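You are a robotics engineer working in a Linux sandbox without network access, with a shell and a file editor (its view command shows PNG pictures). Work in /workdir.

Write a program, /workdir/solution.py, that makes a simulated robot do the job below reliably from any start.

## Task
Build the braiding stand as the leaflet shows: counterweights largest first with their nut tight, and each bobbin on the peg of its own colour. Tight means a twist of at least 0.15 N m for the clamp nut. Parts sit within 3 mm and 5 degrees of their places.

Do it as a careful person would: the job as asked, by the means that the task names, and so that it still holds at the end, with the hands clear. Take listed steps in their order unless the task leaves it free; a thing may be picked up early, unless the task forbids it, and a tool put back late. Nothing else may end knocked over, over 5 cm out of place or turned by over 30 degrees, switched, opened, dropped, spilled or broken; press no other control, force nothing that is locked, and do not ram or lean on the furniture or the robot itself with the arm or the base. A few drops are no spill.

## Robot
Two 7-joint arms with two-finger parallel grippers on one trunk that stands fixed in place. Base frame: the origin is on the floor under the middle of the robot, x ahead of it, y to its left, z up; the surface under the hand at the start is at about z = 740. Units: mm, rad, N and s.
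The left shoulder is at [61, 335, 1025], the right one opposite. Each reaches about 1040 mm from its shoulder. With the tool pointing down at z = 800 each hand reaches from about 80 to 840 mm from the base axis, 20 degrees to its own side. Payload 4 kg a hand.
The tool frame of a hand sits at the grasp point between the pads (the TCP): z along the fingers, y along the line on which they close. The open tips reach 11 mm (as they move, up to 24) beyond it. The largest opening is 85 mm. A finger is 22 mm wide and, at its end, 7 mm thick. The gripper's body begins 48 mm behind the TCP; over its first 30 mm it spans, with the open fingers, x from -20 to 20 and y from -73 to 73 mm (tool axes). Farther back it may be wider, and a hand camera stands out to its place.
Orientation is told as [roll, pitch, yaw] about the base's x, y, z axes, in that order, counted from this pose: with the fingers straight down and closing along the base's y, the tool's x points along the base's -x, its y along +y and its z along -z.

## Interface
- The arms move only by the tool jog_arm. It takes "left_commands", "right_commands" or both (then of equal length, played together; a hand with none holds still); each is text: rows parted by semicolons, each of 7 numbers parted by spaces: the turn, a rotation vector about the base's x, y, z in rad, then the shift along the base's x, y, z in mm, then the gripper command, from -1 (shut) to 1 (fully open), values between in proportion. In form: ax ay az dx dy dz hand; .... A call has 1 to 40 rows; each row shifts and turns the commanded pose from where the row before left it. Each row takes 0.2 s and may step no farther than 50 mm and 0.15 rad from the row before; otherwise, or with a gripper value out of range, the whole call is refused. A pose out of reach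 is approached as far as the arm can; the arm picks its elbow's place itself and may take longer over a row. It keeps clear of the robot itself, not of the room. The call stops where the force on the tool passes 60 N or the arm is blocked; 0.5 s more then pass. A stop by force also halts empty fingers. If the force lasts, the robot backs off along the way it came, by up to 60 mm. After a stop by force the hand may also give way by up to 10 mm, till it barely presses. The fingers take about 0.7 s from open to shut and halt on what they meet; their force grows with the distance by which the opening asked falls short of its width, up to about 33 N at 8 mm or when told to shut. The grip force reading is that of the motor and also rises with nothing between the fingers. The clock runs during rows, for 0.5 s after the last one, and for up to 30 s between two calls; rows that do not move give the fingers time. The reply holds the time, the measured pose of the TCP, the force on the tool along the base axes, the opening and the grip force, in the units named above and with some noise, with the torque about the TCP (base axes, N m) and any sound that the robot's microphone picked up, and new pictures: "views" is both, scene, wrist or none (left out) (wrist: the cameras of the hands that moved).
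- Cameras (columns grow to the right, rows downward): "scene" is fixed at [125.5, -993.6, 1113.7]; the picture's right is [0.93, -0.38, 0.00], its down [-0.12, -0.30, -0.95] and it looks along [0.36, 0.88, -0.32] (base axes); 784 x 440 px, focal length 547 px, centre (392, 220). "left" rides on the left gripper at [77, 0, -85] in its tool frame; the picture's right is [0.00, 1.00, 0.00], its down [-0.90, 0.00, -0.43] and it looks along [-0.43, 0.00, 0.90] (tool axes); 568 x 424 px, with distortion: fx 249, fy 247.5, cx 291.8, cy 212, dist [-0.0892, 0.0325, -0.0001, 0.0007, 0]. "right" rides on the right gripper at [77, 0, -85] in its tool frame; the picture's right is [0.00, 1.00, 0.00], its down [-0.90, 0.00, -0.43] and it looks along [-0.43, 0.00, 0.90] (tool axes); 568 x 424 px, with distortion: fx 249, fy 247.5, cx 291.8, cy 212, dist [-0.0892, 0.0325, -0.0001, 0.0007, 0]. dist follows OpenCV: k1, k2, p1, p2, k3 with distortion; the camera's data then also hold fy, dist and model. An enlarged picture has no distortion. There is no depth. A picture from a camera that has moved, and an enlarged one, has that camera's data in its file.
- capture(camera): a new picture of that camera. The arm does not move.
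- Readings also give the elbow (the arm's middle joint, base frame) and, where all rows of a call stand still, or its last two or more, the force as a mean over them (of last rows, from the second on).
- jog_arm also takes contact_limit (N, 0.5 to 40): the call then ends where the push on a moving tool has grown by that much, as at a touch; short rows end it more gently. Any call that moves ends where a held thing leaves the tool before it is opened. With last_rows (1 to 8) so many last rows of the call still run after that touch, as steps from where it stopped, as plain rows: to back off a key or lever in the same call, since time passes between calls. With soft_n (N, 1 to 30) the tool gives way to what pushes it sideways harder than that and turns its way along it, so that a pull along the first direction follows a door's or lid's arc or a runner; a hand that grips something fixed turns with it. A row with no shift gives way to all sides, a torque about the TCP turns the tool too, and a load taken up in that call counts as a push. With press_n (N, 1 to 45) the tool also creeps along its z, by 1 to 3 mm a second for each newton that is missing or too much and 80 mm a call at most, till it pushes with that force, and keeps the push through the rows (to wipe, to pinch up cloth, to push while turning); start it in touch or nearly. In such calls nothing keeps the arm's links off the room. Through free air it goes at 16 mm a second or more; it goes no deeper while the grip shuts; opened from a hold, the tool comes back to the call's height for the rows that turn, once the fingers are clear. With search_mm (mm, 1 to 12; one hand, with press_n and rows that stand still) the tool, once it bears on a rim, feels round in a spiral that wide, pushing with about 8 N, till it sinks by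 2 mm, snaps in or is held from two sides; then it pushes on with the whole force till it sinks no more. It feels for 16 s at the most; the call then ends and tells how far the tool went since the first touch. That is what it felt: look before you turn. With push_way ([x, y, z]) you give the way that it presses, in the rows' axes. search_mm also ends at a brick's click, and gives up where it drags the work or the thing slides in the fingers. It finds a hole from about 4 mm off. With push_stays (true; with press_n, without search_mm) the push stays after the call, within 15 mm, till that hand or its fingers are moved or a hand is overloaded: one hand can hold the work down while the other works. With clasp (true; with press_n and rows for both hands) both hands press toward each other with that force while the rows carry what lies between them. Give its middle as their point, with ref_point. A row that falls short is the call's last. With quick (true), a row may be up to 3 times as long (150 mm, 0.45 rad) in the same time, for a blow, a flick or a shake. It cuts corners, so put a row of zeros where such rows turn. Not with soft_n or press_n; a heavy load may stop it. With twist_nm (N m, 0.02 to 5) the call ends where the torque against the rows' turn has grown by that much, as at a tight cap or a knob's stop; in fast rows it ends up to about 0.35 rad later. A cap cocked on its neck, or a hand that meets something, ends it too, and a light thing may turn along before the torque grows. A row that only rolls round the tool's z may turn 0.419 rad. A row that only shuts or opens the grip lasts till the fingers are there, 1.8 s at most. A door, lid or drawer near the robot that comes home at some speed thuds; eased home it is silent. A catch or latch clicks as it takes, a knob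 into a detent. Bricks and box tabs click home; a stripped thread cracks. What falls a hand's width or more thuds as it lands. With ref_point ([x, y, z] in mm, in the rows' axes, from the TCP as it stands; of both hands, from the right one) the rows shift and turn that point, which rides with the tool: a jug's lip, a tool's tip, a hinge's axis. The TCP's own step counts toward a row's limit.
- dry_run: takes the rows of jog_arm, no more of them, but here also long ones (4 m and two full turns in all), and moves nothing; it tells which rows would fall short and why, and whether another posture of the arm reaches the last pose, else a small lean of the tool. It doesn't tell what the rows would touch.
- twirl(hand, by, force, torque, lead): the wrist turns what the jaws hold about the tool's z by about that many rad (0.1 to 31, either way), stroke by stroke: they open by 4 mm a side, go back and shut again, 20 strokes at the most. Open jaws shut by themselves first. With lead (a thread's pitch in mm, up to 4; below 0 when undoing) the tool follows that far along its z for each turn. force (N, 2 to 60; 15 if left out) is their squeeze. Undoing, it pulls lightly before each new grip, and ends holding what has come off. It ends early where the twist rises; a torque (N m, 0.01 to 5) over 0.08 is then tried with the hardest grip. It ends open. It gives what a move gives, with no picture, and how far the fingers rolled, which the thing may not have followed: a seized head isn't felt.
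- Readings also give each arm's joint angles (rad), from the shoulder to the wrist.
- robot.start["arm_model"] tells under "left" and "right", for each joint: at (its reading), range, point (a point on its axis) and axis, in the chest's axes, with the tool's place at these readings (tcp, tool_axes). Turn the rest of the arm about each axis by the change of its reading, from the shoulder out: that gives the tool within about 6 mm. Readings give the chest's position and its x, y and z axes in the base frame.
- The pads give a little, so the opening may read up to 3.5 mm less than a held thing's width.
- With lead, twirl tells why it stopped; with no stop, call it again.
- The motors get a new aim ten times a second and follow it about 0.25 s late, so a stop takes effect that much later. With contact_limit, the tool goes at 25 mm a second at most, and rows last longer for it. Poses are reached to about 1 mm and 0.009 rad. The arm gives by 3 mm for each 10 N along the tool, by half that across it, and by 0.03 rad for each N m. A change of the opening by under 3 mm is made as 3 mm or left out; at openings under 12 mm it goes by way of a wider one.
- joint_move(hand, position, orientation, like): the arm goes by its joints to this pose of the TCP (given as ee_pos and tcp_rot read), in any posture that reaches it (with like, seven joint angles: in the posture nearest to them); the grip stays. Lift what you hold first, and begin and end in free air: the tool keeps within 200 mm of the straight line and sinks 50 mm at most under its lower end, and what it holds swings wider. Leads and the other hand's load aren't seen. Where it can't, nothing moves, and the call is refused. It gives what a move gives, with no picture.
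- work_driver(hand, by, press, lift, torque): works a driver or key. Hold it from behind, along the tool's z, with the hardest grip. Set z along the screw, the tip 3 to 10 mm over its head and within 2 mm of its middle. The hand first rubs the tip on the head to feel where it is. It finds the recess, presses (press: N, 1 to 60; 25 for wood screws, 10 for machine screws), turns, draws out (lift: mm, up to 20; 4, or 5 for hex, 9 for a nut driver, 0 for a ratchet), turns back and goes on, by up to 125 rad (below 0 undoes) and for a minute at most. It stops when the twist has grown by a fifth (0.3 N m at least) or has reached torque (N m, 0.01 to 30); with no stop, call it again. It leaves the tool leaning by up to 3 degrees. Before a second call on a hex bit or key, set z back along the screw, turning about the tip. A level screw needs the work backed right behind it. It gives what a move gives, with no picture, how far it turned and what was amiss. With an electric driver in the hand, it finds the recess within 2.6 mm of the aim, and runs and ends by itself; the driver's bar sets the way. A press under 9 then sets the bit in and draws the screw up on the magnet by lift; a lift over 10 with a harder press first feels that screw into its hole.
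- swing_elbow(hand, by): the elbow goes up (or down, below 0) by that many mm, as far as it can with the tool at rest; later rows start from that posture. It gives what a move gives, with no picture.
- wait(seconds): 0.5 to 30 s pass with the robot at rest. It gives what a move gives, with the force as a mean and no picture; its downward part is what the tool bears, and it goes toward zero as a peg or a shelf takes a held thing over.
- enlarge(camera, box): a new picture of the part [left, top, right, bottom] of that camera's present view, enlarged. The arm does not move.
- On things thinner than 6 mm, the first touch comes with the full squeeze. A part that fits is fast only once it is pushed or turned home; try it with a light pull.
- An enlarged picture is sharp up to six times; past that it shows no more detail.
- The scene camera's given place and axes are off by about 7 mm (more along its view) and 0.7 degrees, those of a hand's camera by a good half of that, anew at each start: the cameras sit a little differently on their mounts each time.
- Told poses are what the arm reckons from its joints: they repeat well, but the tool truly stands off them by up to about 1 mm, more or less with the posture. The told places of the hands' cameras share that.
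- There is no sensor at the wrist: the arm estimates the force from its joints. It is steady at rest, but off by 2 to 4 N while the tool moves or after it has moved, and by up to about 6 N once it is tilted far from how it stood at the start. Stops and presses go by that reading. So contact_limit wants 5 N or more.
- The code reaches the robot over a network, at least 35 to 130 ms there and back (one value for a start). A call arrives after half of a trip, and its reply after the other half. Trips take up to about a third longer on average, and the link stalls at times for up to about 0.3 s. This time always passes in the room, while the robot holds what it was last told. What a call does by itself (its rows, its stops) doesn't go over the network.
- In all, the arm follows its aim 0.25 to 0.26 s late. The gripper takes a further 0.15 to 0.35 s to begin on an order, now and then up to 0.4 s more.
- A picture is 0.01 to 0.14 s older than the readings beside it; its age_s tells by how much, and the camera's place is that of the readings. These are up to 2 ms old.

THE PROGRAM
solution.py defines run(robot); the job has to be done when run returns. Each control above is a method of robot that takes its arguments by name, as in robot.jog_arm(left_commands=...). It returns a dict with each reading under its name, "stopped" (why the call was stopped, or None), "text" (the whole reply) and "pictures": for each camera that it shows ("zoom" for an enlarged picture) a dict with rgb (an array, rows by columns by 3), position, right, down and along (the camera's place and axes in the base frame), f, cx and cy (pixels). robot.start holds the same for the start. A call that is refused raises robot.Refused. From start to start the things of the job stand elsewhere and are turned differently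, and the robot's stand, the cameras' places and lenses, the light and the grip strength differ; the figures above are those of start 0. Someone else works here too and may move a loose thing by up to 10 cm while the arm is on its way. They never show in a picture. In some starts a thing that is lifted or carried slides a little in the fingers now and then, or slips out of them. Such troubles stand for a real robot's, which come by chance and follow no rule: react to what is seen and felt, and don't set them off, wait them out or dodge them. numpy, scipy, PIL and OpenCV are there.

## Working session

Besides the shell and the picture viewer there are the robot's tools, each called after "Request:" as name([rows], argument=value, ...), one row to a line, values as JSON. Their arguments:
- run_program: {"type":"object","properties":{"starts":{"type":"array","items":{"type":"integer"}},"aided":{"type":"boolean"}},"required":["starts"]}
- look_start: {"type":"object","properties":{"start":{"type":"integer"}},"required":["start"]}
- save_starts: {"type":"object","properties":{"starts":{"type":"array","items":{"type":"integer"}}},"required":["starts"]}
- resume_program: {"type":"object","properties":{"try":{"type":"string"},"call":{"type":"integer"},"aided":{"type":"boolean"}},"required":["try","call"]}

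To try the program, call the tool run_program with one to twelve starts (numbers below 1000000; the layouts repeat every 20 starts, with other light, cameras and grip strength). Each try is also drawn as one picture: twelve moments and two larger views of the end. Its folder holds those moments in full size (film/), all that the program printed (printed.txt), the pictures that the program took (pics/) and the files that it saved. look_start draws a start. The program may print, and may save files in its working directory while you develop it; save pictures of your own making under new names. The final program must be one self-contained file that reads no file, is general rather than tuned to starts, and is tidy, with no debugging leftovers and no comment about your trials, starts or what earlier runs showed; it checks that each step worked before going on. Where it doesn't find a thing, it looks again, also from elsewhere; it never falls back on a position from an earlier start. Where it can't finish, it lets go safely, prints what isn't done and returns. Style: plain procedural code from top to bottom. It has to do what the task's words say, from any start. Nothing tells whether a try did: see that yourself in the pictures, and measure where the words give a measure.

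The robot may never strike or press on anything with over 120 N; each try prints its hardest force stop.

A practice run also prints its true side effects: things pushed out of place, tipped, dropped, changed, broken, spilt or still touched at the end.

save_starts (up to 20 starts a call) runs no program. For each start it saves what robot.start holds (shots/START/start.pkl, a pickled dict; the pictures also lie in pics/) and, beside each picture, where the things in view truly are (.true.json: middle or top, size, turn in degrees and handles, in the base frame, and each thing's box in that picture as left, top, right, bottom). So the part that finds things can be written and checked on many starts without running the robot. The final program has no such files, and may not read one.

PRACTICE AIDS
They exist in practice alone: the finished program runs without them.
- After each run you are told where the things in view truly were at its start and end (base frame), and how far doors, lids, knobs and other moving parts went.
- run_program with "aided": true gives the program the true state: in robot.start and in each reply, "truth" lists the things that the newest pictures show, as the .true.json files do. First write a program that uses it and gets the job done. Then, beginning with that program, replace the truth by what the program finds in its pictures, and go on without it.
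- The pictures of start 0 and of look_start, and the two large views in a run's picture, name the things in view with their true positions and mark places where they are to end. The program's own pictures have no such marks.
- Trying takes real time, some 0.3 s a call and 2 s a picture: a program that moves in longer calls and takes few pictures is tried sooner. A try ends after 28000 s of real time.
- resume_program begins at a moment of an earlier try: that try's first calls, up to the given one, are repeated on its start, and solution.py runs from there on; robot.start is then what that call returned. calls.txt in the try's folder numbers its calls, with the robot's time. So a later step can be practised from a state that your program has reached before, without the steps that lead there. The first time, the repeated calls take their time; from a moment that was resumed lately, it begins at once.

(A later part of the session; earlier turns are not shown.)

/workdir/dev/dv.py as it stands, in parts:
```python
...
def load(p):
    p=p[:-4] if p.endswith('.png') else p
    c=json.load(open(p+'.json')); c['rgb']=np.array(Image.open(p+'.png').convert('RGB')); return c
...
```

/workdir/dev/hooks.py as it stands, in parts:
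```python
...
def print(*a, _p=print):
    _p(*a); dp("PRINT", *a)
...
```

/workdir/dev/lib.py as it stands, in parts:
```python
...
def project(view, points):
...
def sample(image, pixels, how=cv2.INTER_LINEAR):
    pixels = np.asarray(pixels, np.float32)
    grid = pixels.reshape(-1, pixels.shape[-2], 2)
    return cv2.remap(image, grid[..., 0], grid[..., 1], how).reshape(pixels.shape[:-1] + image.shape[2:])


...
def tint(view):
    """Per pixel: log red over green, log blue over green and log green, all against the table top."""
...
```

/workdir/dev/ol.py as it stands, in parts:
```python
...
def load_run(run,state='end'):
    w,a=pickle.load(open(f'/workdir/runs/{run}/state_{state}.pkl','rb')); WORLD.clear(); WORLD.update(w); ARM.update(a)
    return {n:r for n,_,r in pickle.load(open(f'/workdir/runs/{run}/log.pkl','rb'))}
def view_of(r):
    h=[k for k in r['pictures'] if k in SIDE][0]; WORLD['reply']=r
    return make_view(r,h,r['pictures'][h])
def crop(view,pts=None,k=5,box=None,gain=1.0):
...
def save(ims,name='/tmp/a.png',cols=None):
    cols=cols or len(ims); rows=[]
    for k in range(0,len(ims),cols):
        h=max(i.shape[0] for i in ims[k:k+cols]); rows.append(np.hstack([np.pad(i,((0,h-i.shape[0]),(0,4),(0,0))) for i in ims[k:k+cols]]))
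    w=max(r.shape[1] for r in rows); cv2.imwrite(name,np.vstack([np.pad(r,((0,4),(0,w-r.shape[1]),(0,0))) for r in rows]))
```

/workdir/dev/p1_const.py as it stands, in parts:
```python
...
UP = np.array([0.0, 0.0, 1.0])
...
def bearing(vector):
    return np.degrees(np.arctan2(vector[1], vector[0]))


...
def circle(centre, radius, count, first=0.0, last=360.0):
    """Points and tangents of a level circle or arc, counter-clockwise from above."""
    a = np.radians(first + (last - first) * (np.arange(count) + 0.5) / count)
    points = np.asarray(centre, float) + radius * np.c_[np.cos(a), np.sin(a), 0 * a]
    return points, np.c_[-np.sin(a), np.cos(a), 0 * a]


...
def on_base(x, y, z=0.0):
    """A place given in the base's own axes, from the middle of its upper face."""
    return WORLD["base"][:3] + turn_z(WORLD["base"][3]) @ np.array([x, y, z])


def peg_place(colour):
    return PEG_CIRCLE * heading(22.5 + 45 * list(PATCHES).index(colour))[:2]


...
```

```bash
cd /workdir/runs; sed -n '/STEP leg 1/,/^\[156 /p' 018_start50/dev.txt | cut -c1-200 | head -90
```

```text
[104 t421] ==== STEP leg 1
[104 t421] plan leg 1 right 14 [  2.5   0.  176.4] [ 713.7 -268.6  921.4  170.    14. ] [704.5  27.9 926.2 206.   14. ] cost 20  cpu 0.9
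[104 t421] route 1 [986.4] cpu 0.0
[106 t421]     jog_arm r 8  [ 713.7 -269.   987.3] F [-0.8 -0.5  0.4] gap 84.8 q [ 0.2  0.7  0.1  1.   0.   1.2 -0.3] 
[106 t424] fit leg foot [ 712.4 -271.5  745. ] d [ 3.3  3.1 -0. ] rot [-0.1  0.  -0. ] edge 0.94 cpu 0.1
[107 t424]     jog_arm r 1  [ 709.9 -270.8  963.1] F [-2.3 -1.7 -2.1] gap 28.4 q [ 0.2  0.7  0.1  1.1  0.   1.1 -0.3] 
[108 t427]     jog_arm r 9 {'contact_limit': 10} [ 709.9 -271.7  920.5] F [-1.9 -2.4 -1. ] gap 28.4 q [ 0.2  0.8  0.1  1.2  0.   1.  -0.3] 
[109 t430]     jog_arm r 1  [ 709.9 -271.8  920.7] F [-1.4 -1.7 -1. ] gap 14.0 q [ 0.2  0.7  0.1  1.2  0.   1.  -0.3] 
[109 t431] fit leg foot [ 712.1 -271.8  745. ] d [ 0.1  0.5 -0. ] rot [-0.  0. -0.] edge 0.79 cpu 0.1
[109 t431] fit leg foot [ 712.  -271.8  742.8] d [ 0.2 -0.  -2.2] rot [-0.   0.2  0.4] edge 0.86 cpu 0.1
[110 t431]     jog_arm r 4  [ 709.8 -271.3  951.3] F [-2.6 -2.  -0.3] gap 14.0 q [ 0.2  0.7  0.1  1.1  0.   1.1 -0.3] 
[110 t433] route 3 [1003.5 1003.5  953.5] cpu 0.6
[112 t433]     jog_arm r 23  [704.7  28.5 954.2] F [-1.5 -1.6 -1.7] gap 14.0 q [ 0.5  1.  -0.1  0.6  0.1  1.3 -0.1] 
[112 t438] fit leg foot [707.   29.5 780.1] d [-0.5  0.   3.7] rot [-0.  -0.7 -0.5] edge 0.84 cpu 0.1
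[112 t438] fit leg foot [707.   29.5 780.1] d [-0.5  0.   3.7] rot [-0.  -0.7 -0.5] edge 0.84 cpu 0.2
[112 t438] held True SLID [ 1.4  0.  -3.5]
[112 t438] heldcheck leg across 0.82 turn [-0.1 -0.7  0.5] edge 0.84/0.86 TRUE d [ 2.5  0.2 -3.2] tilt 0
[112 t438] base True [678.25, -15.9, 763.85, 5.93] d [-0.08, 0.34, 0.03, -0.06]
[113 t438]     jog_arm r 2  [702.6  27.7 942.1] F [-0.5  0.3 -0.7] gap 14.0 q [ 0.5  1.  -0.1  0.7  0.1  1.2 -0.1] 
[114 t440]     jog_arm r 2  [702.3  27.3 938. ] F [-0.4 -1.  -1.3] gap 14.0 q [ 0.5  1.  -0.1  0.7  0.1  1.2 -0.1] 
[115 t441]     jog_arm r 8 {'contact_limit': 7} [702.8  28.1 925.7] F [ 0.1 -1.3  0.6] gap 13.6 q [ 0.5  1.  -0.1  0.7  0.1  1.2 -0.1] stopped in row 8 (right hand): TOUCH
[115 t443] lowered, left 3.9 foot off [-0.7 -0.2  3.9]
[116 t443]     jog_arm r 2 {'press_n': 8, 'search_mm': 2, 'push_way': [0, 0, -1]} [702.5  26.8 925.2] F [ 1.1 -0.4  5.5] gap 13.6 q [ 0.5  1.  -0.1  0.8  0.1  1.2 -0.1] 
[116 t443]       text: the right tool went since the first touch: [-0.9, -1.6, -0.4]
[117 t460]     jog_arm r 4 {'contact_limit': 7} [702.3  27.  925.2] F [ 0.6 -0.6 -0.9] gap 13.6 q [ 0.5  0.9 -0.1  0.8  0.1  1.2 -0.1] stopped in row 4 (right hand): TOUCH
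[117 t462] lowered, left 3.5 foot off [-2.  -0.1  3.5]
[118 t462]     jog_arm r 2 {'press_n': 8, 'search_mm': 3, 'push_way': [0, 0, -1]} [705.   28.6 924.3] F [-1.6 -1.7  8. ] gap 13.6 q [ 0.5  1.  -0.1  0.8  0.1  1.1 -0.1] 
[118 t462]       text: the right tool went since the first touch: [2.5, 1.5, -0.8]
[119 t479]     jog_arm r 4 {'contact_limit': 7} [705.5  28.4 924.3] F [-0.9 -1.8 14.1] gap 13.6 q [ 0.5  1.  -0.1  0.8  0.1  1.1 -0.1] 
[119 t480] lowered, left 2.7 foot off [-7.2 -0.1  2.7]
[120 t480]     jog_arm r 3  [704.6  27.2 924.3] F [ 0.7 -1.9 -0.9] gap 13.6 q [ 0.5  1.  -0.1  0.8  0.1  1.2 -0.1] 
[121 t482]     jog_arm r 2  [701.2  25.7 938.9] F [ 0.5 -1.1  0.2] gap 13.6 q [ 0.5  0.9 -0.1  0.7  0.1  1.2 -0.1] 
[122 t482]     jog_arm r 2  [701.9  26.6 939.3] F [ 0.5 -0.5  0.2] gap 13.6 q [ 0.5  0.9 -0.1  0.7  0.1  1.2 -0.1] 
[123 t484]     jog_arm r 9 {'contact_limit': 7} [702.8  27.  924.6] F [ 0.8 -0.7  0. ] gap 13.6 q [ 0.5  0.9 -0.1  0.8  0.1  1.1 -0.1] stopped in row 9 (right hand): TOUCH
[123 t486] lowered, left 2.9 foot off [-3.  -0.1  2.9]
[124 t486]     jog_arm r 2 {'press_n': 8, 'search_mm': 2, 'push_way': [0, 0, -1]} [702.   26.1 924. ] F [ 0.8 -1.3  5.9] gap 13.6 q [ 0.5  0.9 -0.1  0.8  0.1  1.1 -0.1] 
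[124 t486]       text: the right tool went since the first touch: [-1.1, -1.1, -0.4]
[125 t503]     jog_arm r 4 {'contact_limit': 7} [702.9  26.4 924. ] F [-0.5 -1.7 11.9] gap 13.6 q [ 0.5  0.9 -0.1  0.8  0.1  1.1 -0.1] 
[125 t505] lowered, left 2.5 foot off [-5.9  0.2  2.5]
[126 t505]     jog_arm r 2 {'press_n': 8, 'search_mm': 3, 'push_way': [0, 0, -1]} [705.2  27.2 923.3] F [-1.6 -0.6  5.5] gap 13.6 q [ 0.5  0.9 -0.1  0.8  0.1  1.1 -0.1] 
[126 t505]       text: the right tool went since the first touch: [2.4, 0.7, -0.7]
[127 t522]     jog_arm r 3 {'contact_limit': 7} [705.4  28.  923.3] F [-2.5 -1.2 10.6] gap 13.6 q [ 0.5  0.9 -0.1  0.8  0.1  1.1 -0.1] 
[127 t523] lowered, left 1.7 foot off [-7.8  0.2  1.7]
[128 t523]     jog_arm r 1  [705.4  27.9 923.3] F [-0.9 -1.3 -2.6] gap 24.8 q [ 0.5  0.9 -0.1  0.8  0.1  1.1 -0.1] 
[129 t525]     jog_arm r 6  [704.5  25.8 958.4] F [-0.2 -1.2 -1.1] gap 24.8 q [ 0.5  0.9 -0.1  0.7  0.1  1.2 -0.1] 
[129 t526] PRINT leg 1: the right arm stopped 14 mm short: None
[130 t526]     jog_arm r 1  [704.5  25.8 958.4] F [-0.2 -1.  -1. ] gap 27.6 q [ 0.5  0.9 -0.1  0.7  0.1  1.2 -0.1] 
[131 t528]     jog_arm r 5  [ 704.5   26.1 1008.9] F [ 0.2  0.2 -1.7] gap 27.6 q [ 0.5  0.9 -0.1  0.5  0.1  1.4 -0.1] 
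[131 t529] ==== STEP leg 1
[131 t529] plan leg 1 right 14 [  2.5   0.  176.4] [ 711.9 -323.9  921.4  200.    14. ] [704.5  28.2 926.3 205.9  14. ] cost 20  cpu 1.2
[131 t529] route 1 [986.4] cpu 0.0
[133 t529]     jog_arm r 10  [ 711.4 -323.7  986.6] F [-2.  -1.2 -0.7] gap 85.3 q [-0.1  0.7 -0.1  1.1 -0.   1.1  0.4] 
[133 t533] fit leg foot [ 710.5 -325.5  745. ] d [ 4.3  1.  -0. ] rot [-0.1 -0.2 -0. ] edge 0.85 cpu 0.1
[134 t533]     jog_arm r 1  [ 709. -326.  963.] F [-3.2 -2.7 -0.4] gap 28.0 q [-0.1  0.7 -0.1  1.1 -0.   1.1  0.3] 
[135 t536]     jog_arm r 9 {'contact_limit': 10} [ 709.5 -325.9  921.3] F [-0.9 -2.2 -1. ] gap 28.0 q [-0.1  0.7 -0.1  1.2 -0.   1.   0.3] 
[136 t539]     jog_arm r 1  [ 709.1 -326.3  921.1] F [-0.9 -1.5 -1.3] gap 14.0 q [-0.1  0.7 -0.1  1.2 -0.   1.   0.3] 
[136 t540] fit leg foot [ 710.8 -325.6  745. ] d [0.3 0.1 0. ] rot [-0.  0. -0.] edge 0.84 cpu 0.1
[136 t540] fit leg foot [ 710.8 -325.5  744.1] d [ 0.  -0.1 -0.9] rot [-0.   0.1  0.1] edge 0.84 cpu 0.2
[137 t540]     jog_arm r 4  [ 708.3 -326.5  952.7] F [-0.6 -2.2 -0.8] gap 14.0 q [-0.1  0.7 -0.1  1.1 -0.   1.   0.3] 
[137 t542] route 3 [1003.9 1003.9  953.9] cpu 0.9
[139 t542]     jog_arm r 25  [705.   28.9 953.4] F [-1.9 -1.9  1. ] gap 13.6 q [ 0.5  1.  -0.1  0.6  0.1  1.3 -0.1] 
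[139 t548] fit leg foot [707.  30. 777.] d [-0.6 -0.5  0.6] rot [-0.   0.4  0.7] edge 0.27 cpu 0.2
[139 t548] fit leg foot [691.8  21.  776.4] d [16.9  0.9  0. ] rot [ 0.  -6.3  3. ] edge 0.35 cpu 0.4
[139 t548] held False  [0. 0. 0.]
[139 t548] heldcheck leg across 0.98 turn [ 0.2  0.4 -0.7] edge 0.27/0.84 TRUE d [8.8 0.8 0.7] tilt 7
[139 t548] PRINT leg 1: the leg 1 sits askew in the fingers
[140 t548]     jog_arm r 2  [705.   28.9 953.5] F [-1.9 -1.9  1.1] gap 13.6 q [ 0.5  1.  -0.1  0.6  0.1  1.3 -0.1] 
[140 t550] route 3 [978.5 978.5 946.1] cpu 0.4
[142 t550]     jog_arm r 20  [388.5  -1.9 945.9] F [-2.2 -0.9  0.5] gap 13.6 q [ 0.6  0.3 -0.2  1.9  0.1  0.7 -0.1] 
[143 t555]     jog_arm r 10 {'contact_limit': 7} [389.1  -1.4 912.7] F [-0.6  0.3 -1.4] gap 13.6 q [ 0.6  0.4 -0.2  1.9  0.1  0.6 -0.1] 
[144 t558]     jog_arm r 1  [389.2  -1.4 912.9] F [-0.4  0.2 -1. ] gap 24.8 q [ 0.6  0.4 -0.2  1.9  0.1  0.6 -0.1] 
[144 t558]       text: heard: thud
[145 t559]     jog_arm r 7  [388.6  -1.7 977.7] F [-0.9 -1.2 -0.9] gap 24.8 q [ 0.6  0.3 -0.2  1.8  0.1  0.8 -0.1] 
[145 t561] ==== STEP leg 1
[145 t561] plan leg 1 right 14 [  2.5   0.  176.4] [388.2  -1.8 916.4 225.   14. ] [704.6  28.  926.3 210.9  14. ] cost 10  cpu 0.7
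[145 t561] route 1 [981.4] cpu 0.0
[147 t561]     jog_arm r 3  [388.6  -1.4 981.4] F [-1.8 -0.4 -0.5] gap 85.3 q [ 0.6  0.3 -0.2  1.8  0.1  0.8 -0.1] 
[147 t564] plan leg 1 right 14 [  2.5   0.  176.4] [ 710.1 -433.4  921.4  260.    14. ] [704.6  28.  926.3 210.9  14. ] cost 27  cpu 0.7
[147 t564] route 1 [986.4] cpu 0.0
[149 t564]     jog_arm r 14  [ 710.1 -434.   986.4] F [ 0.1 -1.1 -0.3] gap 85.3 q [-0.3  1.  -0.2  0.5 -0.   1.7  1.6] 
[149 t569] fit leg foot [ 707.2 -433.1  745. ] d [ 2.7 -2.9 -0. ] rot [-0.  -0.2 -0. ] edge 0.86 cpu 0.1
[150 t569]     jog_arm r 2  [ 706.3 -434.4  962.8] F [0.  1.  0.4] gap 28.4 q [-0.3  0.9 -0.2  0.7 -0.1  1.5  1.4] 
[151 t572]     jog_arm r 9 {'contact_limit': 10} [ 707.1 -435.2  920.6] F [ 0.5 -0.5 -0.6] gap 28.4 q [-0.4  0.9 -0.2  0.8 -0.1  1.4  1.5] 
[152 t574]     jog_arm r 1  [ 706.8 -435.3  921.5] F [ 0.4 -1.9 -1.8] gap 14.0 q [-0.4  0.9 -0.2  0.8 -0.1  1.4  1.5] 
[152 t575] fit leg foot [ 707.6 -433.6  745. ] d [ 0.9 -0.5  0. ] rot [-0.  0. -0.] edge 0.84 cpu 0.1
[152 t575] fit leg foot [ 707.5 -433.5  744.9] d [-0.1 -0.1 -0.1] rot [-0.  0.  0.] edge 0.86 cpu 0.1
[153 t575]     jog_arm r 4  [ 706.9 -434.1  951.6] F [-0.3 -0.7 -0.3] gap 14.0 q [-0.3  0.9 -0.2  0.8 -0.1  1.4  1.5] 
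[153 t577] route 3 [1004.3 1004.3  954.3] cpu 1.1
[155 t577]     jog_arm r 29  [704.6  26.3 954.4] F [-1.4 -0.5 -2.2] gap 14.0 q [ 0.5  1.   0.   0.6 -0.   1.3  0. ] 
[155 t585] fit leg foot [706.3  28.5 776.5] d [-1.2 -0.8 -1.3] rot [-0.   0.6  0.3] edge 0.26 cpu 0.1
```

```bash
cd /workdir/runs; sed -n '263,413p' 018_start42/dev.txt | cut -c1-170 | grep -v "jog_arm r [23]  " | grep -v "contact_limit': 7" | head -70; python3 - <<E
import cv2,glob,numpy as np
exec(open('/workdir/dev/ol.py').read())
L=load_run('018_start50')
ims=[crop(view_of(L[n]),box=(140,60,440,424),k=2) for n in (136,139,155)]
L=load_run('018_start42')
ns=[n for n in L if 164<n<200]; print(ns)
ims+=[crop(view_of(L[n]),box=(140,60,440,424),k=2) for n in ns[1:3]]
save(ims,cols=3)
E
```

```text
[164 t510] ==== STEP leg 3
[164 t510] plan leg 3 right 4 [  0.7   0.  175.2] [ 736.8 -267.   920.2  180.     4. ] [545.5 -52.6 925.  182.2   4. ] cost 13  cpu 0.7
[164 t510] route 1 [985.2] cpu 0.0
[166 t510]     jog_arm r 6  [ 736.7 -267.5  985.2] F [ 0.8 -1.9  2.2] gap 85.1 q [ 0.1  1.   0.   0.5  0.   1.6 -0.1] 
[166 t513] fit leg foot [ 737.9 -272.4  745. ] d [-0.4  5.4 -0. ] rot [ 0.2 -0.4  0. ] edge 0.93 cpu 0.1
[167 t513]     jog_arm r 1  [ 738.6 -271.3  963. ] F [ 0.9 -1.7  1.7] gap 28.2 q [ 0.1  1.   0.   0.6  0.   1.5 -0.1] 
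[168 t516]     jog_arm r 9 {'contact_limit': 10} [ 738.9 -272.7  919.4] F [ 0.2 -1.6  1.9] gap 28.2 q [ 0.1  1.   0.   0.7  0.   1.4 -0.1] 
[169 t518]     jog_arm r 1  [ 739.  -272.6  919.6] F [ 0.3 -1.6  2. ] gap 14.1 q [ 0.1  1.   0.   0.7  0.   1.4 -0.1] 
[169 t520] fit leg foot [ 739.4 -272.4  745. ] d [-0.2  0.1 -0. ] rot [-0. -0.  0.] edge 0.78 cpu 0.1
[169 t520] fit leg foot [ 738.5 -272.4  743. ] d [ 0.9  0.  -2. ] rot [-0. -0. -0.] edge 0.82 cpu 0.2
[170 t520]     jog_arm r 4  [ 738.3 -271.9  949.7] F [ 0.6 -2.   0.5] gap 14.1 q [ 0.1  1.   0.   0.6  0.   1.5 -0.1] 
[170 t522] route 3 [1002.4 1002.4  952.4] cpu 0.6
[172 t522]     jog_arm r 23  [545.9 -52.2 952.9] F [-0.3 -1.4  1. ] gap 14.1 q [ 0.5  0.6 -0.   1.3  0.1  1.2 -0.5] 
[172 t528] fit leg foot [545.9 -51.8 778.2] d [-0.5 -0.2  1.9] rot [-0.  -0.2 -0.4] edge 0.89 cpu 0.1
[172 t528] held True  [0. 0. 0.]
[172 t528] heldcheck leg across 0.22 turn [-0.  -0.2  0.4] edge 0.89/0.82 TRUE d [ 0.3  0.  -0.3] tilt 0
[172 t528] base True [580.7, -93.28, 763.87, 2.14] d [-0.09, -0.02, 0.07, -0.04]
[173 t528]     jog_arm r 1  [546.3 -51.9 944.3] F [-0.9 -0.7  1.8] gap 14.1 q [ 0.5  0.6 -0.   1.3  0.1  1.2 -0.5] 
[179 t535] lowered, left 14.4 foot off [-0.3 -0.5 14.4]
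[182 t539] lowered, left 14.1 foot off [-1.8 -0.  14.1]
[185 t542] lowered, left 14.2 foot off [ 0.4  0.  14.2]
[192 t550] lowered, left 14.0 foot off [-0.2 -0.7 14. ]
[195 t553] lowered, left 14.1 foot off [-0.5  0.9 14.1]
[198 t557] lowered, left 14.0 foot off [-1.2 -1.4 14. ]
[205 t564] lowered, left 13.8 foot off [-1.6  0.9 13.8]
[210 t570] lowered, left 13.8 foot off [ 0.2 -1.1 13.8]
[213 t574] lowered, left 13.7 foot off [ 0.8  0.3 13.7]
[216 t577] lowered, left 13.5 foot off [-2.4 -0.1 13.5]
[223 t585] lowered, left 13.4 foot off [ 1.3 -0.1 13.4]
[230 t593] lowered, left 13.1 foot off [-3.5 -0.7 13.1]
[233 t596] lowered, left 12.6 foot off [-3.1  1.  12.6]
[238 t602] lowered, left 12.7 foot off [ 1.6 -1.9 12.7]
[245 t610] lowered, left 12.1 foot off [ 1.5  1.3 12.1]
[248 t614] lowered, left 11.9 foot off [-3.5 -0.3 11.9]
[255 t622] lowered, left 11.4 foot off [ 2.8 -0.  11.4]
[262 t630] lowered, left 11.1 foot off [-0.7 -1.6 11.1]
[269 t637] lowered, left 11.0 foot off [-0.6  2.  11. ]
[272 t641] lowered, left 10.1 foot off [-1.7 -2.7 10.1]
[273 t641]     jog_arm r 2 {'press_n': 8, 'search_mm': 2, 'push_way': [0, 0, -1]} [547.6 -49.1 932.3] F [ 1.5 -0.6  8. ] gap 14.1 q [ 0.5  0.6 -0.   1.3  0.1  1.1 -0.5] 
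[273 t641]       text: the right tool went since the first touch: [-0.3, 0.9, -2.0]
[274 t660] lowered, left 6.8 foot off [-7.  -3.   6.8]
[275 t660]     jog_arm r 2 {'press_n': 8, 'search_mm': 3, 'push_way': [0, 0, -1]} [552.3 -49.  926.3] F [2.3 0.4 8.3] gap 13.4 q [ 0.5  0.7 -0.1  1.3  0.1  1.1 -0.5] 
[275 t660]       text: the right tool went since the first touch: [0.6, 0.2, -4.2]
[276 t678] lowered, left 0.8 foot off [-14.9  -4.1   0.8]
[277 t678]     jog_arm r 1  [554.5 -48.4 925.2] F [0.4 0.2 1. ] gap 25.0 q [ 0.5  0.6 -0.1  1.3  0.1  1.1 -0.5] 
[278 t680]     jog_arm r 6  [549.2 -49.7 963.6] F [ 0.6 -1.1  1.5] gap 25.0 q [ 0.5  0.6 -0.1  1.3  0.1  1.2 -0.5] 
[278 t681] PRINT leg 3: the right arm stopped 12 mm short: None
[279 t681]     jog_arm r 1  [549.2 -49.7 963.6] F [ 0.5 -1.   1.4] gap 27.5 q [ 0.5  0.6 -0.1  1.3  0.1  1.2 -0.5] 
[280 t683]     jog_arm r 5  [ 549.3  -49.4 1013.4] F [-0.1  0.   1.9] gap 27.5 q [ 0.5  0.6 -0.1  1.2  0.1  1.3 -0.5] 
[280 t684] ==== STEP leg 3
[166, 169, 172]
```

View /tmp/a.png

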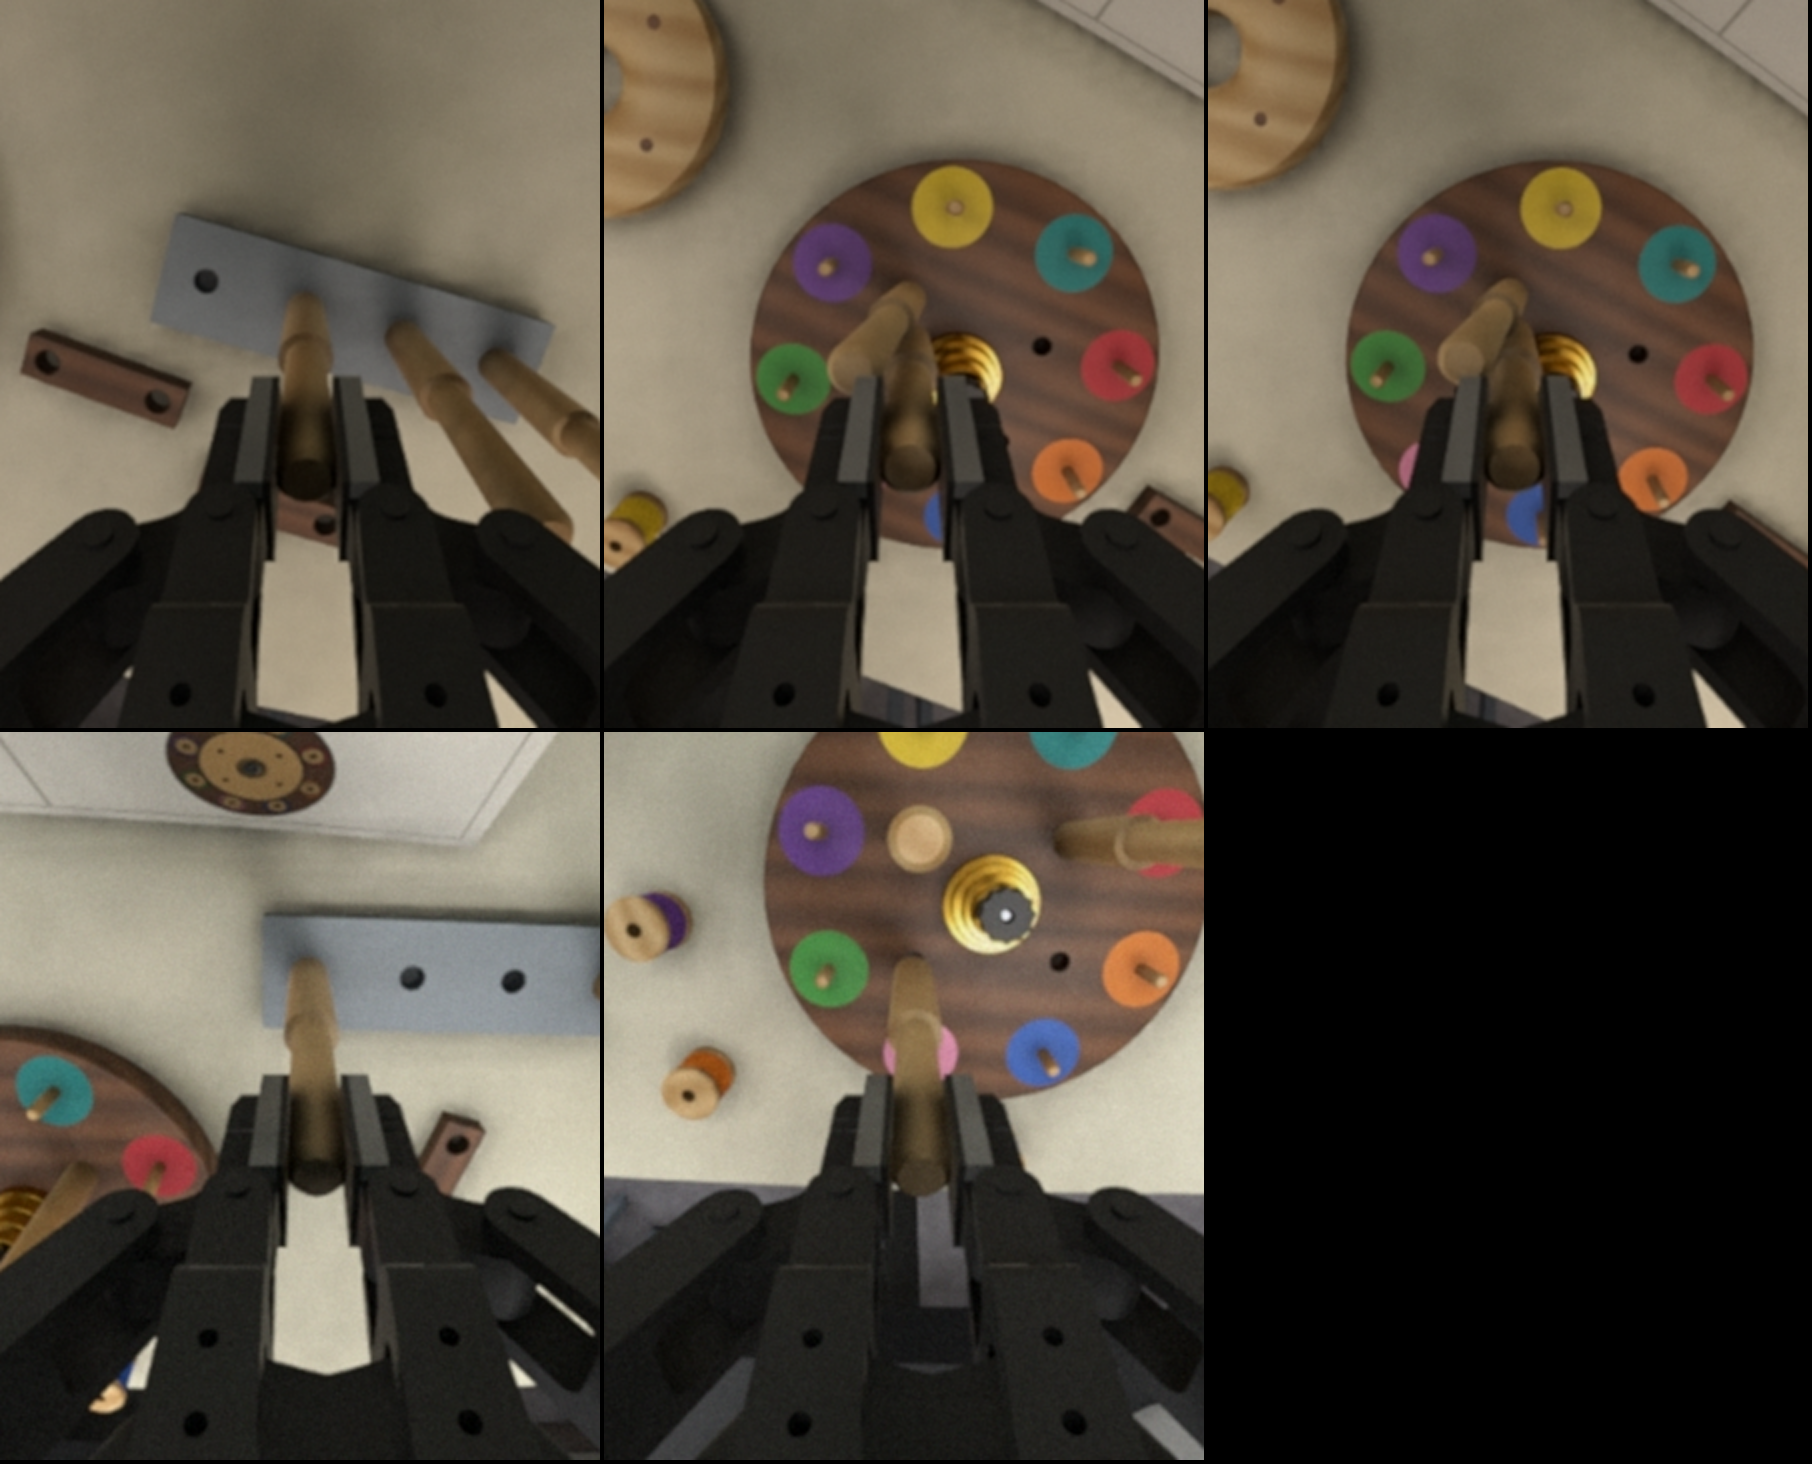

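```bash
cd /workdir/runs; python3 - <<'E'
import re,glob,collections
st=collections.defaultdict(list)
for f in sorted(glob.glob('01[5-8]_*/dev.txt')):
    step=None; cur=[]
    def flush():
        if step and cur: st[step.split()[-1] if 'bobbin' in step or 'weight' in step else step.split()[0]].append((f[:11],step,cur))
    for l in open(f):
        m=re.search(r'==== STEP (.*)',l)
        if m: flush(); step=m.group(1); cur=[]
        m=re.search(r'lowered, left (\S+) foot off \[(.*)\]',l)
        if m: cur.append([float(x) for x in m.group(2).split()])
    flush()
for k,v in st.items():
    print(k,'n lowers:',[len(c) for _,_,c in v])
print()
for f,s,c in st['leg']:
    print(f,s,len(c),' '.join('(%.1f,%.1f:%.0f)'%tuple(x) for x in c[:7]))
E
grep -h "seated" 018_*/dev.txt | awk '{print $4,$5,$6}' | sed 's/^[a-z]* \(bobbin\|weight\)/\1/; s/ [0-9] / /' | sort | uniq -c
```

```text
top n lowers: [1, 2, 1, 1, 1, 1]
weight n lowers: [1, 1, 1, 2, 1, 2, 1, 2, 2, 1, 1, 1, 1, 1, 2, 1, 1, 1, 2, 1, 2, 1, 1, 1, 1, 2, 1, 1, 2, 1, 2, 1, 1, 1, 2, 1, 1, 2, 2, 2, 1, 1, 2]
nut n lowers: [1, 1, 1, 1, 1, 1, 1, 1, 1, 1]
leg n lowers: [1, 1, 1, 1, 1, 1, 22, 1, 1, 1, 1, 1, 1, 1, 1, 1, 1, 1, 1, 1, 1, 1, 1, 1, 6, 29, 1, 1, 1, 1, 1, 1, 1, 1, 1, 1, 1, 1]
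rail n lowers: [1, 1, 1, 1, 1, 1, 1, 1, 1, 1, 1, 1, 1, 1, 1, 1]
bobbin n lowers: [1, 1, 1, 3, 1, 1, 1, 1, 1, 1, 15, 1, 1, 1, 1, 1, 1, 1, 1, 1, 1, 1, 1, 1, 1, 1, 1, 1, 1, 1, 1, 1, 1, 1, 1, 1, 1, 1, 1, 1, 23, 11, 1, 1, 1, 1, 1, 1, 1, 1, 1, 1, 1]

018_start41 leg 1 1 (-0.2,-0.4:-0)
018_start41 leg 2 1 (-0.3,-0.7:0)
018_start41 leg 3 1 (-0.6,-0.7:-0)
018_start41 leg 4 1 (-0.2,-0.1:0)
018_start42 leg 1 1 (-0.6,0.5:1)
018_start42 leg 2 1 (-0.7,-0.6:0)
018_start42 leg 3 22 (-0.3,-0.5:14) (-1.8,-0.0:14) (0.4,0.0:14) (-0.2,-0.7:14) (-0.5,0.9:14) (-1.2,-1.4:14) (-1.6,0.9:14)
018_start42 leg 3 1 (-0.5,-0.3:0)
018_start46 leg 1 1 (-1.3,-0.4:0)
018_start46 leg 2 1 (-0.1,-0.4:-0)
018_start46 leg 3 1 (-0.7,-0.7:0)
018_start46 leg 4 1 (-0.2,-0.7:-0)
018_start47 leg 1 1 (0.0,0.7:0)
018_start47 leg 2 1 (-0.8,-0.4:0)
018_start47 leg 3 1 (-0.2,-0.1:-0)
018_start47 leg 4 1 (-0.5,0.2:-0)
018_start48 leg 1 1 (-0.6,0.4:0)
018_start48 leg 2 1 (-1.0,-0.4:-0)
018_start48 leg 3 1 (-0.5,-0.1:-0)
018_start48 leg 4 1 (-1.2,-0.1:0)
018_start49 leg 1 1 (0.0,0.1:0)
018_start49 leg 2 1 (0.1,0.1:0)
018_start49 leg 3 1 (-0.1,-0.3:0)
018_start49 leg 4 1 (0.3,0.1:-0)
018_start50 leg 1 6 (-0.7,-0.2:4) (-2.0,-0.1:4) (-7.2,-0.1:3) (-3.0,-0.1:3) (-5.9,0.2:2) (-7.8,0.2:2)
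018_start50 leg 1 29 (-4.1,-0.7:20) (-5.3,0.1:20) (-5.6,-0.5:20) (-6.0,-1.4:20) (-0.5,1.6:10) (-4.0,1.1:9) (-7.3,3.2:9)
018_start51 leg 1 1 (0.4,-0.3:-0)
018_start51 leg 2 1 (-0.2,-0.4:-0)
018_start51 leg 3 1 (0.1,-0.4:0)
018_start51 leg 4 1 (-0.0,-0.9:-0)
018_start52 leg 1 1 (-0.4,-0.2:-0)
018_start52 leg 2 1 (0.1,-0.8:-0)
018_start52 leg 3 1 (-0.1,-0.3:-0)
018_start52 leg 4 1 (-0.4,-0.5:0)
018_start53 leg 1 1 (-1.1,0.0:0)
018_start53 leg 2 1 (-0.5,-0.4:0)
018_start53 leg 3 1 (-0.7,0.4:0)
018_start53 leg 4 1 (-0.3,-0.1:0)
      1 bobbin False
     50 bobbin True
     35 leg True
     10 nut True 
     16 rail True
      4 top True 
     42 weight True
```

```bash
cd /workdir/runs; grep -B4 "askew" 018_start4[68]/dev.txt | cut -c1-200; grep -B3 -A12 "^\[276 .*SLID" 018_start46/dev.txt | cut -c1-170; grep -B3 "left the fingers" 018_*/dev.txt | cut -c1-260;  python3 - <<E
exec(open('/workdir/dev/ol.py').read())
import re
ims=[]
for run,ns in (('018_start46',(224,276,376,410)),('018_start48',(344,)),('018_start41',(261,))):
    L=load_run(run)
    for n in ns:
        ims+=[crop(view_of(L[n]),box=(170,130,410,370),k=2)]
save(ims,cols=3)
l=pickle.load(open('/workdir/runs/007_start20/log.pkl','rb'))
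for r in l:
    r=r[-1] if isinstance(r,tuple) else r
    if 'zoom' in r.get('pictures',{}):
        print({k:(v if k!='rgb' else v.shape) for k,v in r['pictures']['zoom'].items()}); break
E
```

```text
018_start46/dev.txt-[224 t657] fit bobbin foot [577.6 158.8 806. ] d [ 1.1 -0.3 -0.8] rot [0.  0.5 0.1] edge 0.30 cpu 0.1
018_start46/dev.txt-[224 t657] fit bobbin foot [578.6 163.  819.7] d [-3.2 -0.3 13. ] rot [ 0.  13.1 -2. ] edge 0.25 cpu 0.2
018_start46/dev.txt-[224 t657] held False  [0. 0. 0.]
018_start46/dev.txt-[224 t657] heldcheck bobbin across 0.35 turn [-0.   0.5 -0.1] edge 0.30/0.95
018_start46/dev.txt:[224 t657] PRINT purple bobbin: the purple bobbin sits askew in the fingers
--
018_start48/dev.txt-[344 t889] fit bobbin foot [504.3   7.1 805. ] d [ 0.4  0.2 -0.6] rot [-0.  -0.2 -0.3] edge 0.22 cpu 0.1
018_start48/dev.txt-[344 t889] fit bobbin foot [504.2  14.  798.7] d [-6.6  0.1 -7. ] rot [-0.  13.7  0.4] edge 0.34 cpu 0.4
018_start48/dev.txt-[344 t889] held False  [0. 0. 0.]
018_start48/dev.txt-[344 t889] heldcheck bobbin across 0.36 turn [ 0.1 -0.2  0.3] edge 0.22/0.86 TRUE d [ -7.4  -1.  -14.9] tilt 37
018_start48/dev.txt:[344 t889] PRINT green bobbin: the green bobbin sits askew in the fingers
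[276 t766]     jog_arm l 40  [622.6  26.8 832.9] F [0.6 1.3 1.7] gap 35.9 q [ 0.4  1.1 -0.4  0.7  0.4  1.5  0. ] 
[276 t778] fit bobbin foot [619.2  29.4 802.7] d [ 2.1  0.2 -1.1] rot [ 0.  -1.8  0.5] edge 0.39 cpu 0.1
[276 t778] fit bobbin foot [623.5  26.1 793.7] d [ -3.4   0.1 -10. ] rot [-0.  -7.8 -1.3] edge 0.62 cpu 0.1
[276 t778] held True SLID [4.8 0.1 9.5]
[276 t778] heldcheck bobbin across 0.25 turn [-0.1 -1.8 -0.5] edge 0.39/0.77 TRUE d [  6.4   0.1 -14.7] tilt 0
[276 t778] base True [533.78, 70.25, 764.0, -3.44] d [0.09, -0.26, -0.05, 0.01]
[277 t778]     jog_arm l 1  [618.   30.2 833. ] F [ 6.7 -2.1 -4.5] gap 35.9 q [ 0.3  1.  -0.5  1.   0.4  1.2 -0. ] 
[278 t779]     jog_arm l 2  [617.3  31.6 833.2] F [ 7.1 -3.1 -2.9] gap 35.9 q [ 0.3  1.  -0.5  1.   0.4  1.2 -0.1] 
[279 t780]     jog_arm l 2  [616.3  32.5 833.4] F [ 7.  -2.4 -2.9] gap 35.9 q [ 0.3  1.  -0.5  1.   0.4  1.2 -0.1] 
[280 t781]     jog_arm l 2  [616.2  32.4 833.5] F [ 6.3 -1.  -0.2] gap 35.9 q [ 0.3  1.  -0.5  1.   0.4  1.2 -0.1] 
[281 t782]     jog_arm l 2  [616.2  32.4 833.6] F [ 5.9 -0.5  1. ] gap 35.9 q [ 0.3  1.  -0.5  1.   0.4  1.2 -0.1] 
[282 t783]     jog_arm l 2  [616.1  32.4 833.6] F [ 6.8 -0.8  1.8] gap 35.9 q [ 0.3  1.  -0.5  1.   0.4  1.2 -0.1] 
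[283 t784]     jog_arm l 13 {'contact_limit': 7} [616.5  32.2 833.5] F [ 3.1  0.1 -0.6] gap 35.9 q [ 0.3  1.  -0.5  1.   0.4  1.2 -0.1] stopped in row 3 (left hand): TOUC
[283 t785] lowered, left 30.9 foot off [-0.5 -0.6 30.9]
[284 t785]     jog_arm l 2  [616.6  32.  833.4] F [2.1 1.  2.6] gap 35.9 q [ 0.3  1.  -0.5  1.   0.4  1.2 -0.1] 
[285 t786]     jog_arm l 2  [617.3  31.5 831.9] F [1.9 2.  3.2] gap 35.9 q [ 0.3  1.  -0.5  1.   0.4  1.2 -0.1] 
018_start43/dev.txt-[46 t134]     jog_arm r 4  [ 352.6 -450.4  793.4] F [ 0.2  0.1 -1.6] gap 44.2 q [-0.4  0.5 -0.   2.2  0.   0.5  0. ] 
018_start43/dev.txt-[46 t136] route 3 [874.1 874.1 849.1] cpu 0.2
018_start43/dev.txt-[48 t136]     jog_arm r 24  [ 377.9 -361.   820.8] F [ 0.6 -0.9 -0.1] gap 22.1 q [-0.1  0.5 -0.   2.2 -0.   0.6 -0.2] stopped in row 5 (right hand): the held thing left the tool
018_start43/dev.txt:[48 t138] PRINT large weight: the large weight has left the fingers
--
018_start43/dev.txt-[67 t167]     jog_arm r 2  [527.7 -97.3 849.1] F [ 1.4  0.2 -0.2] gap 41.9 q [ 0.4  0.8 -0.   1.3 -0.1  1.2 -0.5] 
018_start43/dev.txt-[68 t168]     jog_arm r 2  [528.2 -97.1 845.3] F [2.2 0.5 0.2] gap 41.9 q [ 0.4  0.8 -0.   1.3 -0.1  1.2 -0.5] 
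018_start43/dev.txt-[69 t169]     jog_arm r 17 {'contact_limit': 7} [528.8 -97.2 815.3] F [2.6 0.3 1.5] gap 32.0 q [ 0.4  0.9 -0.   1.3 -0.1  1.1 -0.5] stopped in row 11 (right hand): the held thing left the tool
018_start43/dev.txt:[69 t172] PRINT large weight: the large weight has left the fingers
--
018_start46/dev.txt-[106 t423] fit leg foot [ 647.6 -110.3  745. ] d [-0.4  0.6 -0. ] rot [-0. -0.  0.] edge 0.92 cpu 0.1
018_start46/dev.txt-[106 t423] fit leg foot [ 647.6 -110.3  744.6] d [-0.   0.  -0.4] rot [-0.   0.1  0.1] edge 0.91 cpu 0.1
018_start46/dev.txt-[107 t423]     jog_arm r 4  [ 646.1 -110.1  950.2] F [-0.9  0.7 -2. ] gap 0.0 q [ 0.4  0.8  0.1  1.  -0.   1.3 -0.6] stopped in row 4 (right hand): the held thing left the tool
018_start46/dev.txt:[107 t425] PRINT leg 1: the leg has left the fingers
--
018_start46/dev.txt-[207 t617]     jog_arm l 4  [342.9  84.4 800.9] F [2.9 2.4 4.1] gap 33.2 q [ 0.3  0.7 -0.3  1.9 -0.   0.7 -0.9] 
018_start46/dev.txt-[207 t618] route 4 [833.9 833.9 833.9 833.9] cpu 1.0
018_start46/dev.txt-[209 t618]     jog_arm l 27  [342.1  84.8 831.3] F [1.1 2.  0.8] gap 0.0 q [ 0.3  0.6 -0.3  1.9 -0.   0.8 -1. ] stopped in row 3 (left hand): the held thing left the tool
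018_start46/dev.txt:[209 t620] PRINT purple bobbin: the bobbin has left the fingers
--
018_start48/dev.txt-[61 t154] fit small weight foot [ 410.5 -525.4  740. ] d [-0.4 -0.2  0. ] rot [-0.   0.   0.8] edge 0.93 cpu 0.1
018_start48/dev.txt-[61 t154] fit small weight foot [ 410.7 -525.6  740.2] d [-0.3 -0.   0.2] rot [-0.   0.8  0. ] edge 0.93 cpu 0.1
018_start48/dev.txt-[62 t154]     jog_arm r 4  [ 409.5 -525.4  795.1] F [ 0.7  1.6 -1.2] gap 15.9 q [-0.5  0.6  0.1  2.  -0.1  0.5 -0.4] stopped in row 4 (right hand): the held thing left the tool
018_start48/dev.txt:[62 t156] PRINT small weight: the small weight has left the fingers
{'position': array([ 362.6,  -63.6, 1004.2]), 'right': array([0.52, 0.85, 0.  ]), 'down': array([ 0.78, -0.48,  0.4 ]), 'along': array([ 0.34, -0.21, -0.92]), 'f': 411.4, 'cx': 287.7, 'cy': 303.3, 'age_s': 0.036, 'rgb': (421, 568, 3)}
```

View /tmp/a.png

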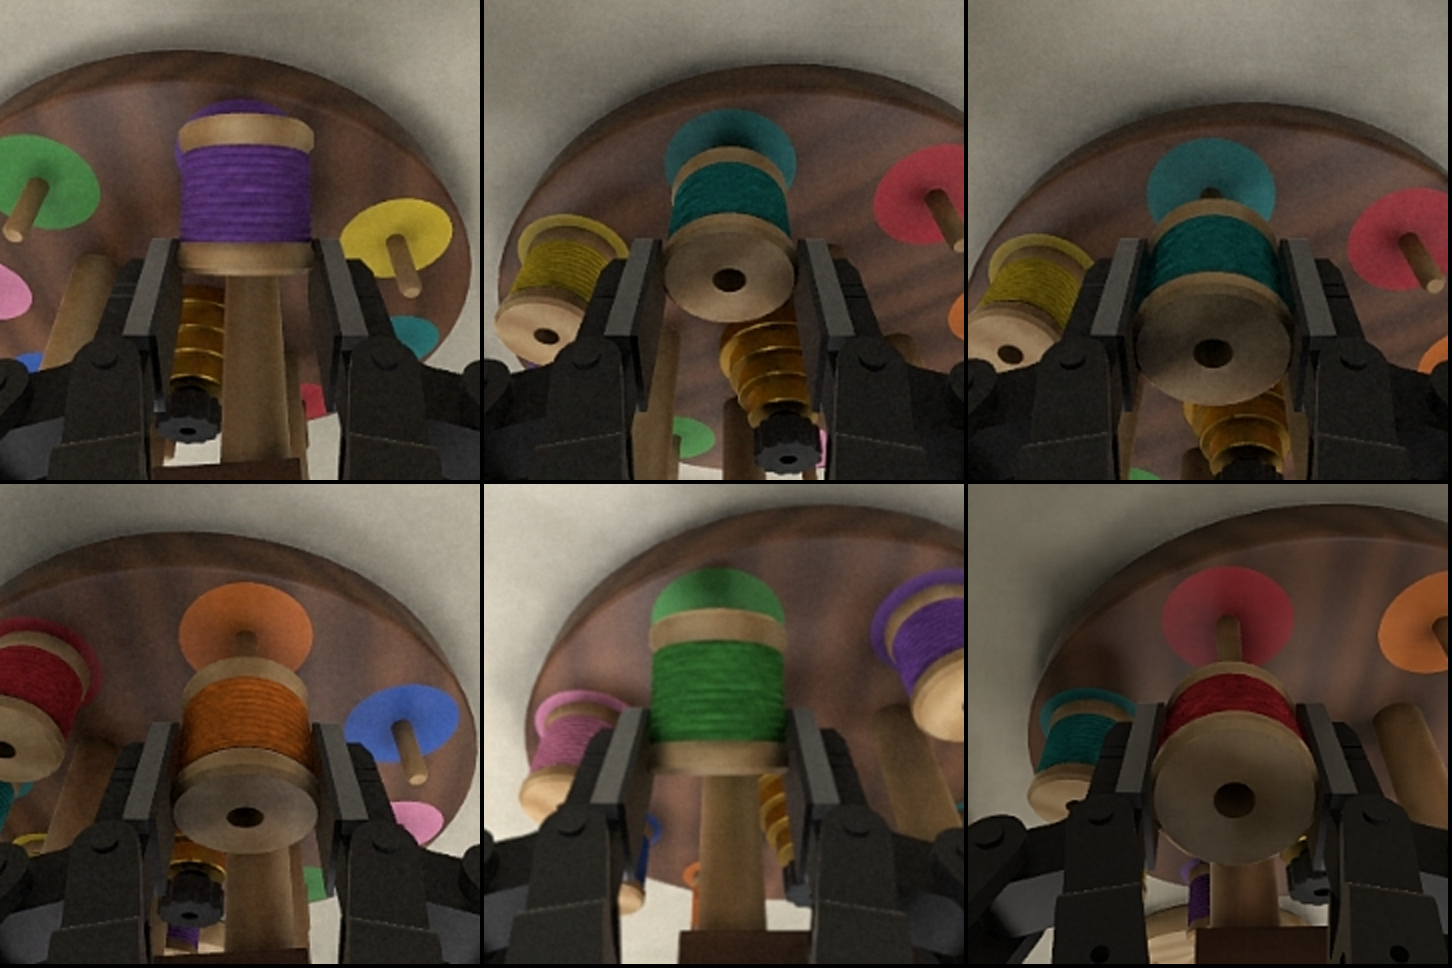

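```bash
cd /workdir; cp -r dev /tmp/dev_018; python3 -c "import scipy,cv2,numpy; print(scipy.__version__,cv2.__version__,numpy.__version__)"; nproc
python3 - <<'E'
exec(open('/workdir/dev/ol.py').read())
# thread against patch colours, from hover pictures of bobbins
import re
for run in ('018_start49','018_start53','018_start48'):
    L=load_run(run); txt=open(f'/workdir/runs/{run}/dev.txt').read()
    for m in re.finditer(r'\[(\d+) t\d+\] seated (\w+) bobbin True',txt):
        n,c=int(m.group(1)),m.group(2); v=view_of(L[n]); foot=on_base(*peg_place(c),0.3); t=bearing(v['origin']-foot)
        side=np.vstack([circle(foot+z*UP,17,9,t-50,t+50)[0] for z in range(10,24,3)])
        pat=circle(foot,20.7,12,t-50,t+50)[0]
        a=sample(tint(v),project(v,side)); b=sample(tint(v),project(v,pat))
        print(run[-2:],c.ljust(7),np.median(a,0),a.std(0),'patch',np.median(b,0))
E
```

```text
1.16.1 4.12.0 2.3.5
2
49 purple  [ 0.43  0.8  -1.27] [0.02 0.06 0.1 ] patch [ 0.36  0.72 -1.37]
49 yellow  [ 0.16 -1.22 -0.67] [0.02 0.28 0.11] patch [ 0.12 -0.56 -0.44]
49 teal    [-1.22  0.01 -1.09] [0.42 0.07 0.08] patch [-0.45  0.05 -0.98]
49 red     [ 1.2   0.15 -1.77] [0.32 0.16 0.39] patch [ 0.73  0.1  -1.21]
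49 orange  [ 0.6  -0.98 -0.9 ] [0.09 0.2  0.18] patch [ 0.5  -0.48 -0.83]
49 blue    [-0.53  0.67 -1.33] [0.2  0.18 0.13] patch [-0.31  0.6  -1.23]
49 pink    [ 0.48  0.29 -0.84] [0.05 0.09 0.11] patch [ 0.42  0.28 -0.7 ]
49 green   [-0.71 -0.68 -0.63] [0.08 0.03 0.12] patch [-0.58 -0.55 -0.77]
53 purple  [ 0.42  0.8  -1.16] [0.02 0.08 0.09] patch [ 0.36  0.71 -1.27]
53 yellow  [ 0.15 -1.31 -0.61] [0.01 0.17 0.08] patch [ 0.12 -0.68 -0.43]
53 teal    [-1.19  0.06 -0.87] [0.25 0.04 0.05] patch [-0.82  0.08 -0.83]
53 red     [ 1.24  0.23 -1.66] [0.15 0.11 0.19] patch [ 0.87  0.14 -1.38]
53 orange  [ 0.61 -0.94 -0.94] [0.04 0.1  0.14] patch [ 0.51 -0.49 -0.93]
53 blue    [-0.57  0.7  -1.27] [0.14 0.07 0.06] patch [-0.28  0.6  -1.23]
53 pink    [ 0.49  0.31 -0.91] [0.05 0.07 0.11] patch [ 0.42  0.27 -0.79]
53 green   [-0.72 -0.67 -0.54] [0.11 0.04 0.07] patch [-0.55 -0.55 -0.67]
48 purple  [ 0.43  0.76 -1.46] [0.04 0.12 0.12] patch [ 0.34  0.67 -1.45]
48 yellow  [ 0.15 -1.19 -0.64] [0.02 0.21 0.09] patch [ 0.14 -0.82 -0.61]
48 teal    [-1.16  0.02 -0.97] [0.46 0.07 0.09] patch [-0.54  0.07 -0.92]
48 red     [ 1.26  0.22 -1.74] [0.14 0.09 0.16] patch [ 0.94  0.17 -1.42]
48 orange  [ 0.62 -0.99 -0.97] [0.02 0.06 0.08] patch [ 0.56 -0.6  -1.09]
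48 blue    [-0.57  0.7  -1.35] [0.04 0.02 0.06] patch [-0.42  0.65 -1.56]
48 pink    [ 0.5   0.28 -1.12] [0.04 0.08 0.24] patch [ 0.4   0.28 -0.72]
48 green   [-0.7  -0.69 -0.79] [0.14 0.05 0.11] patch [-0.48 -0.45 -0.89]
```

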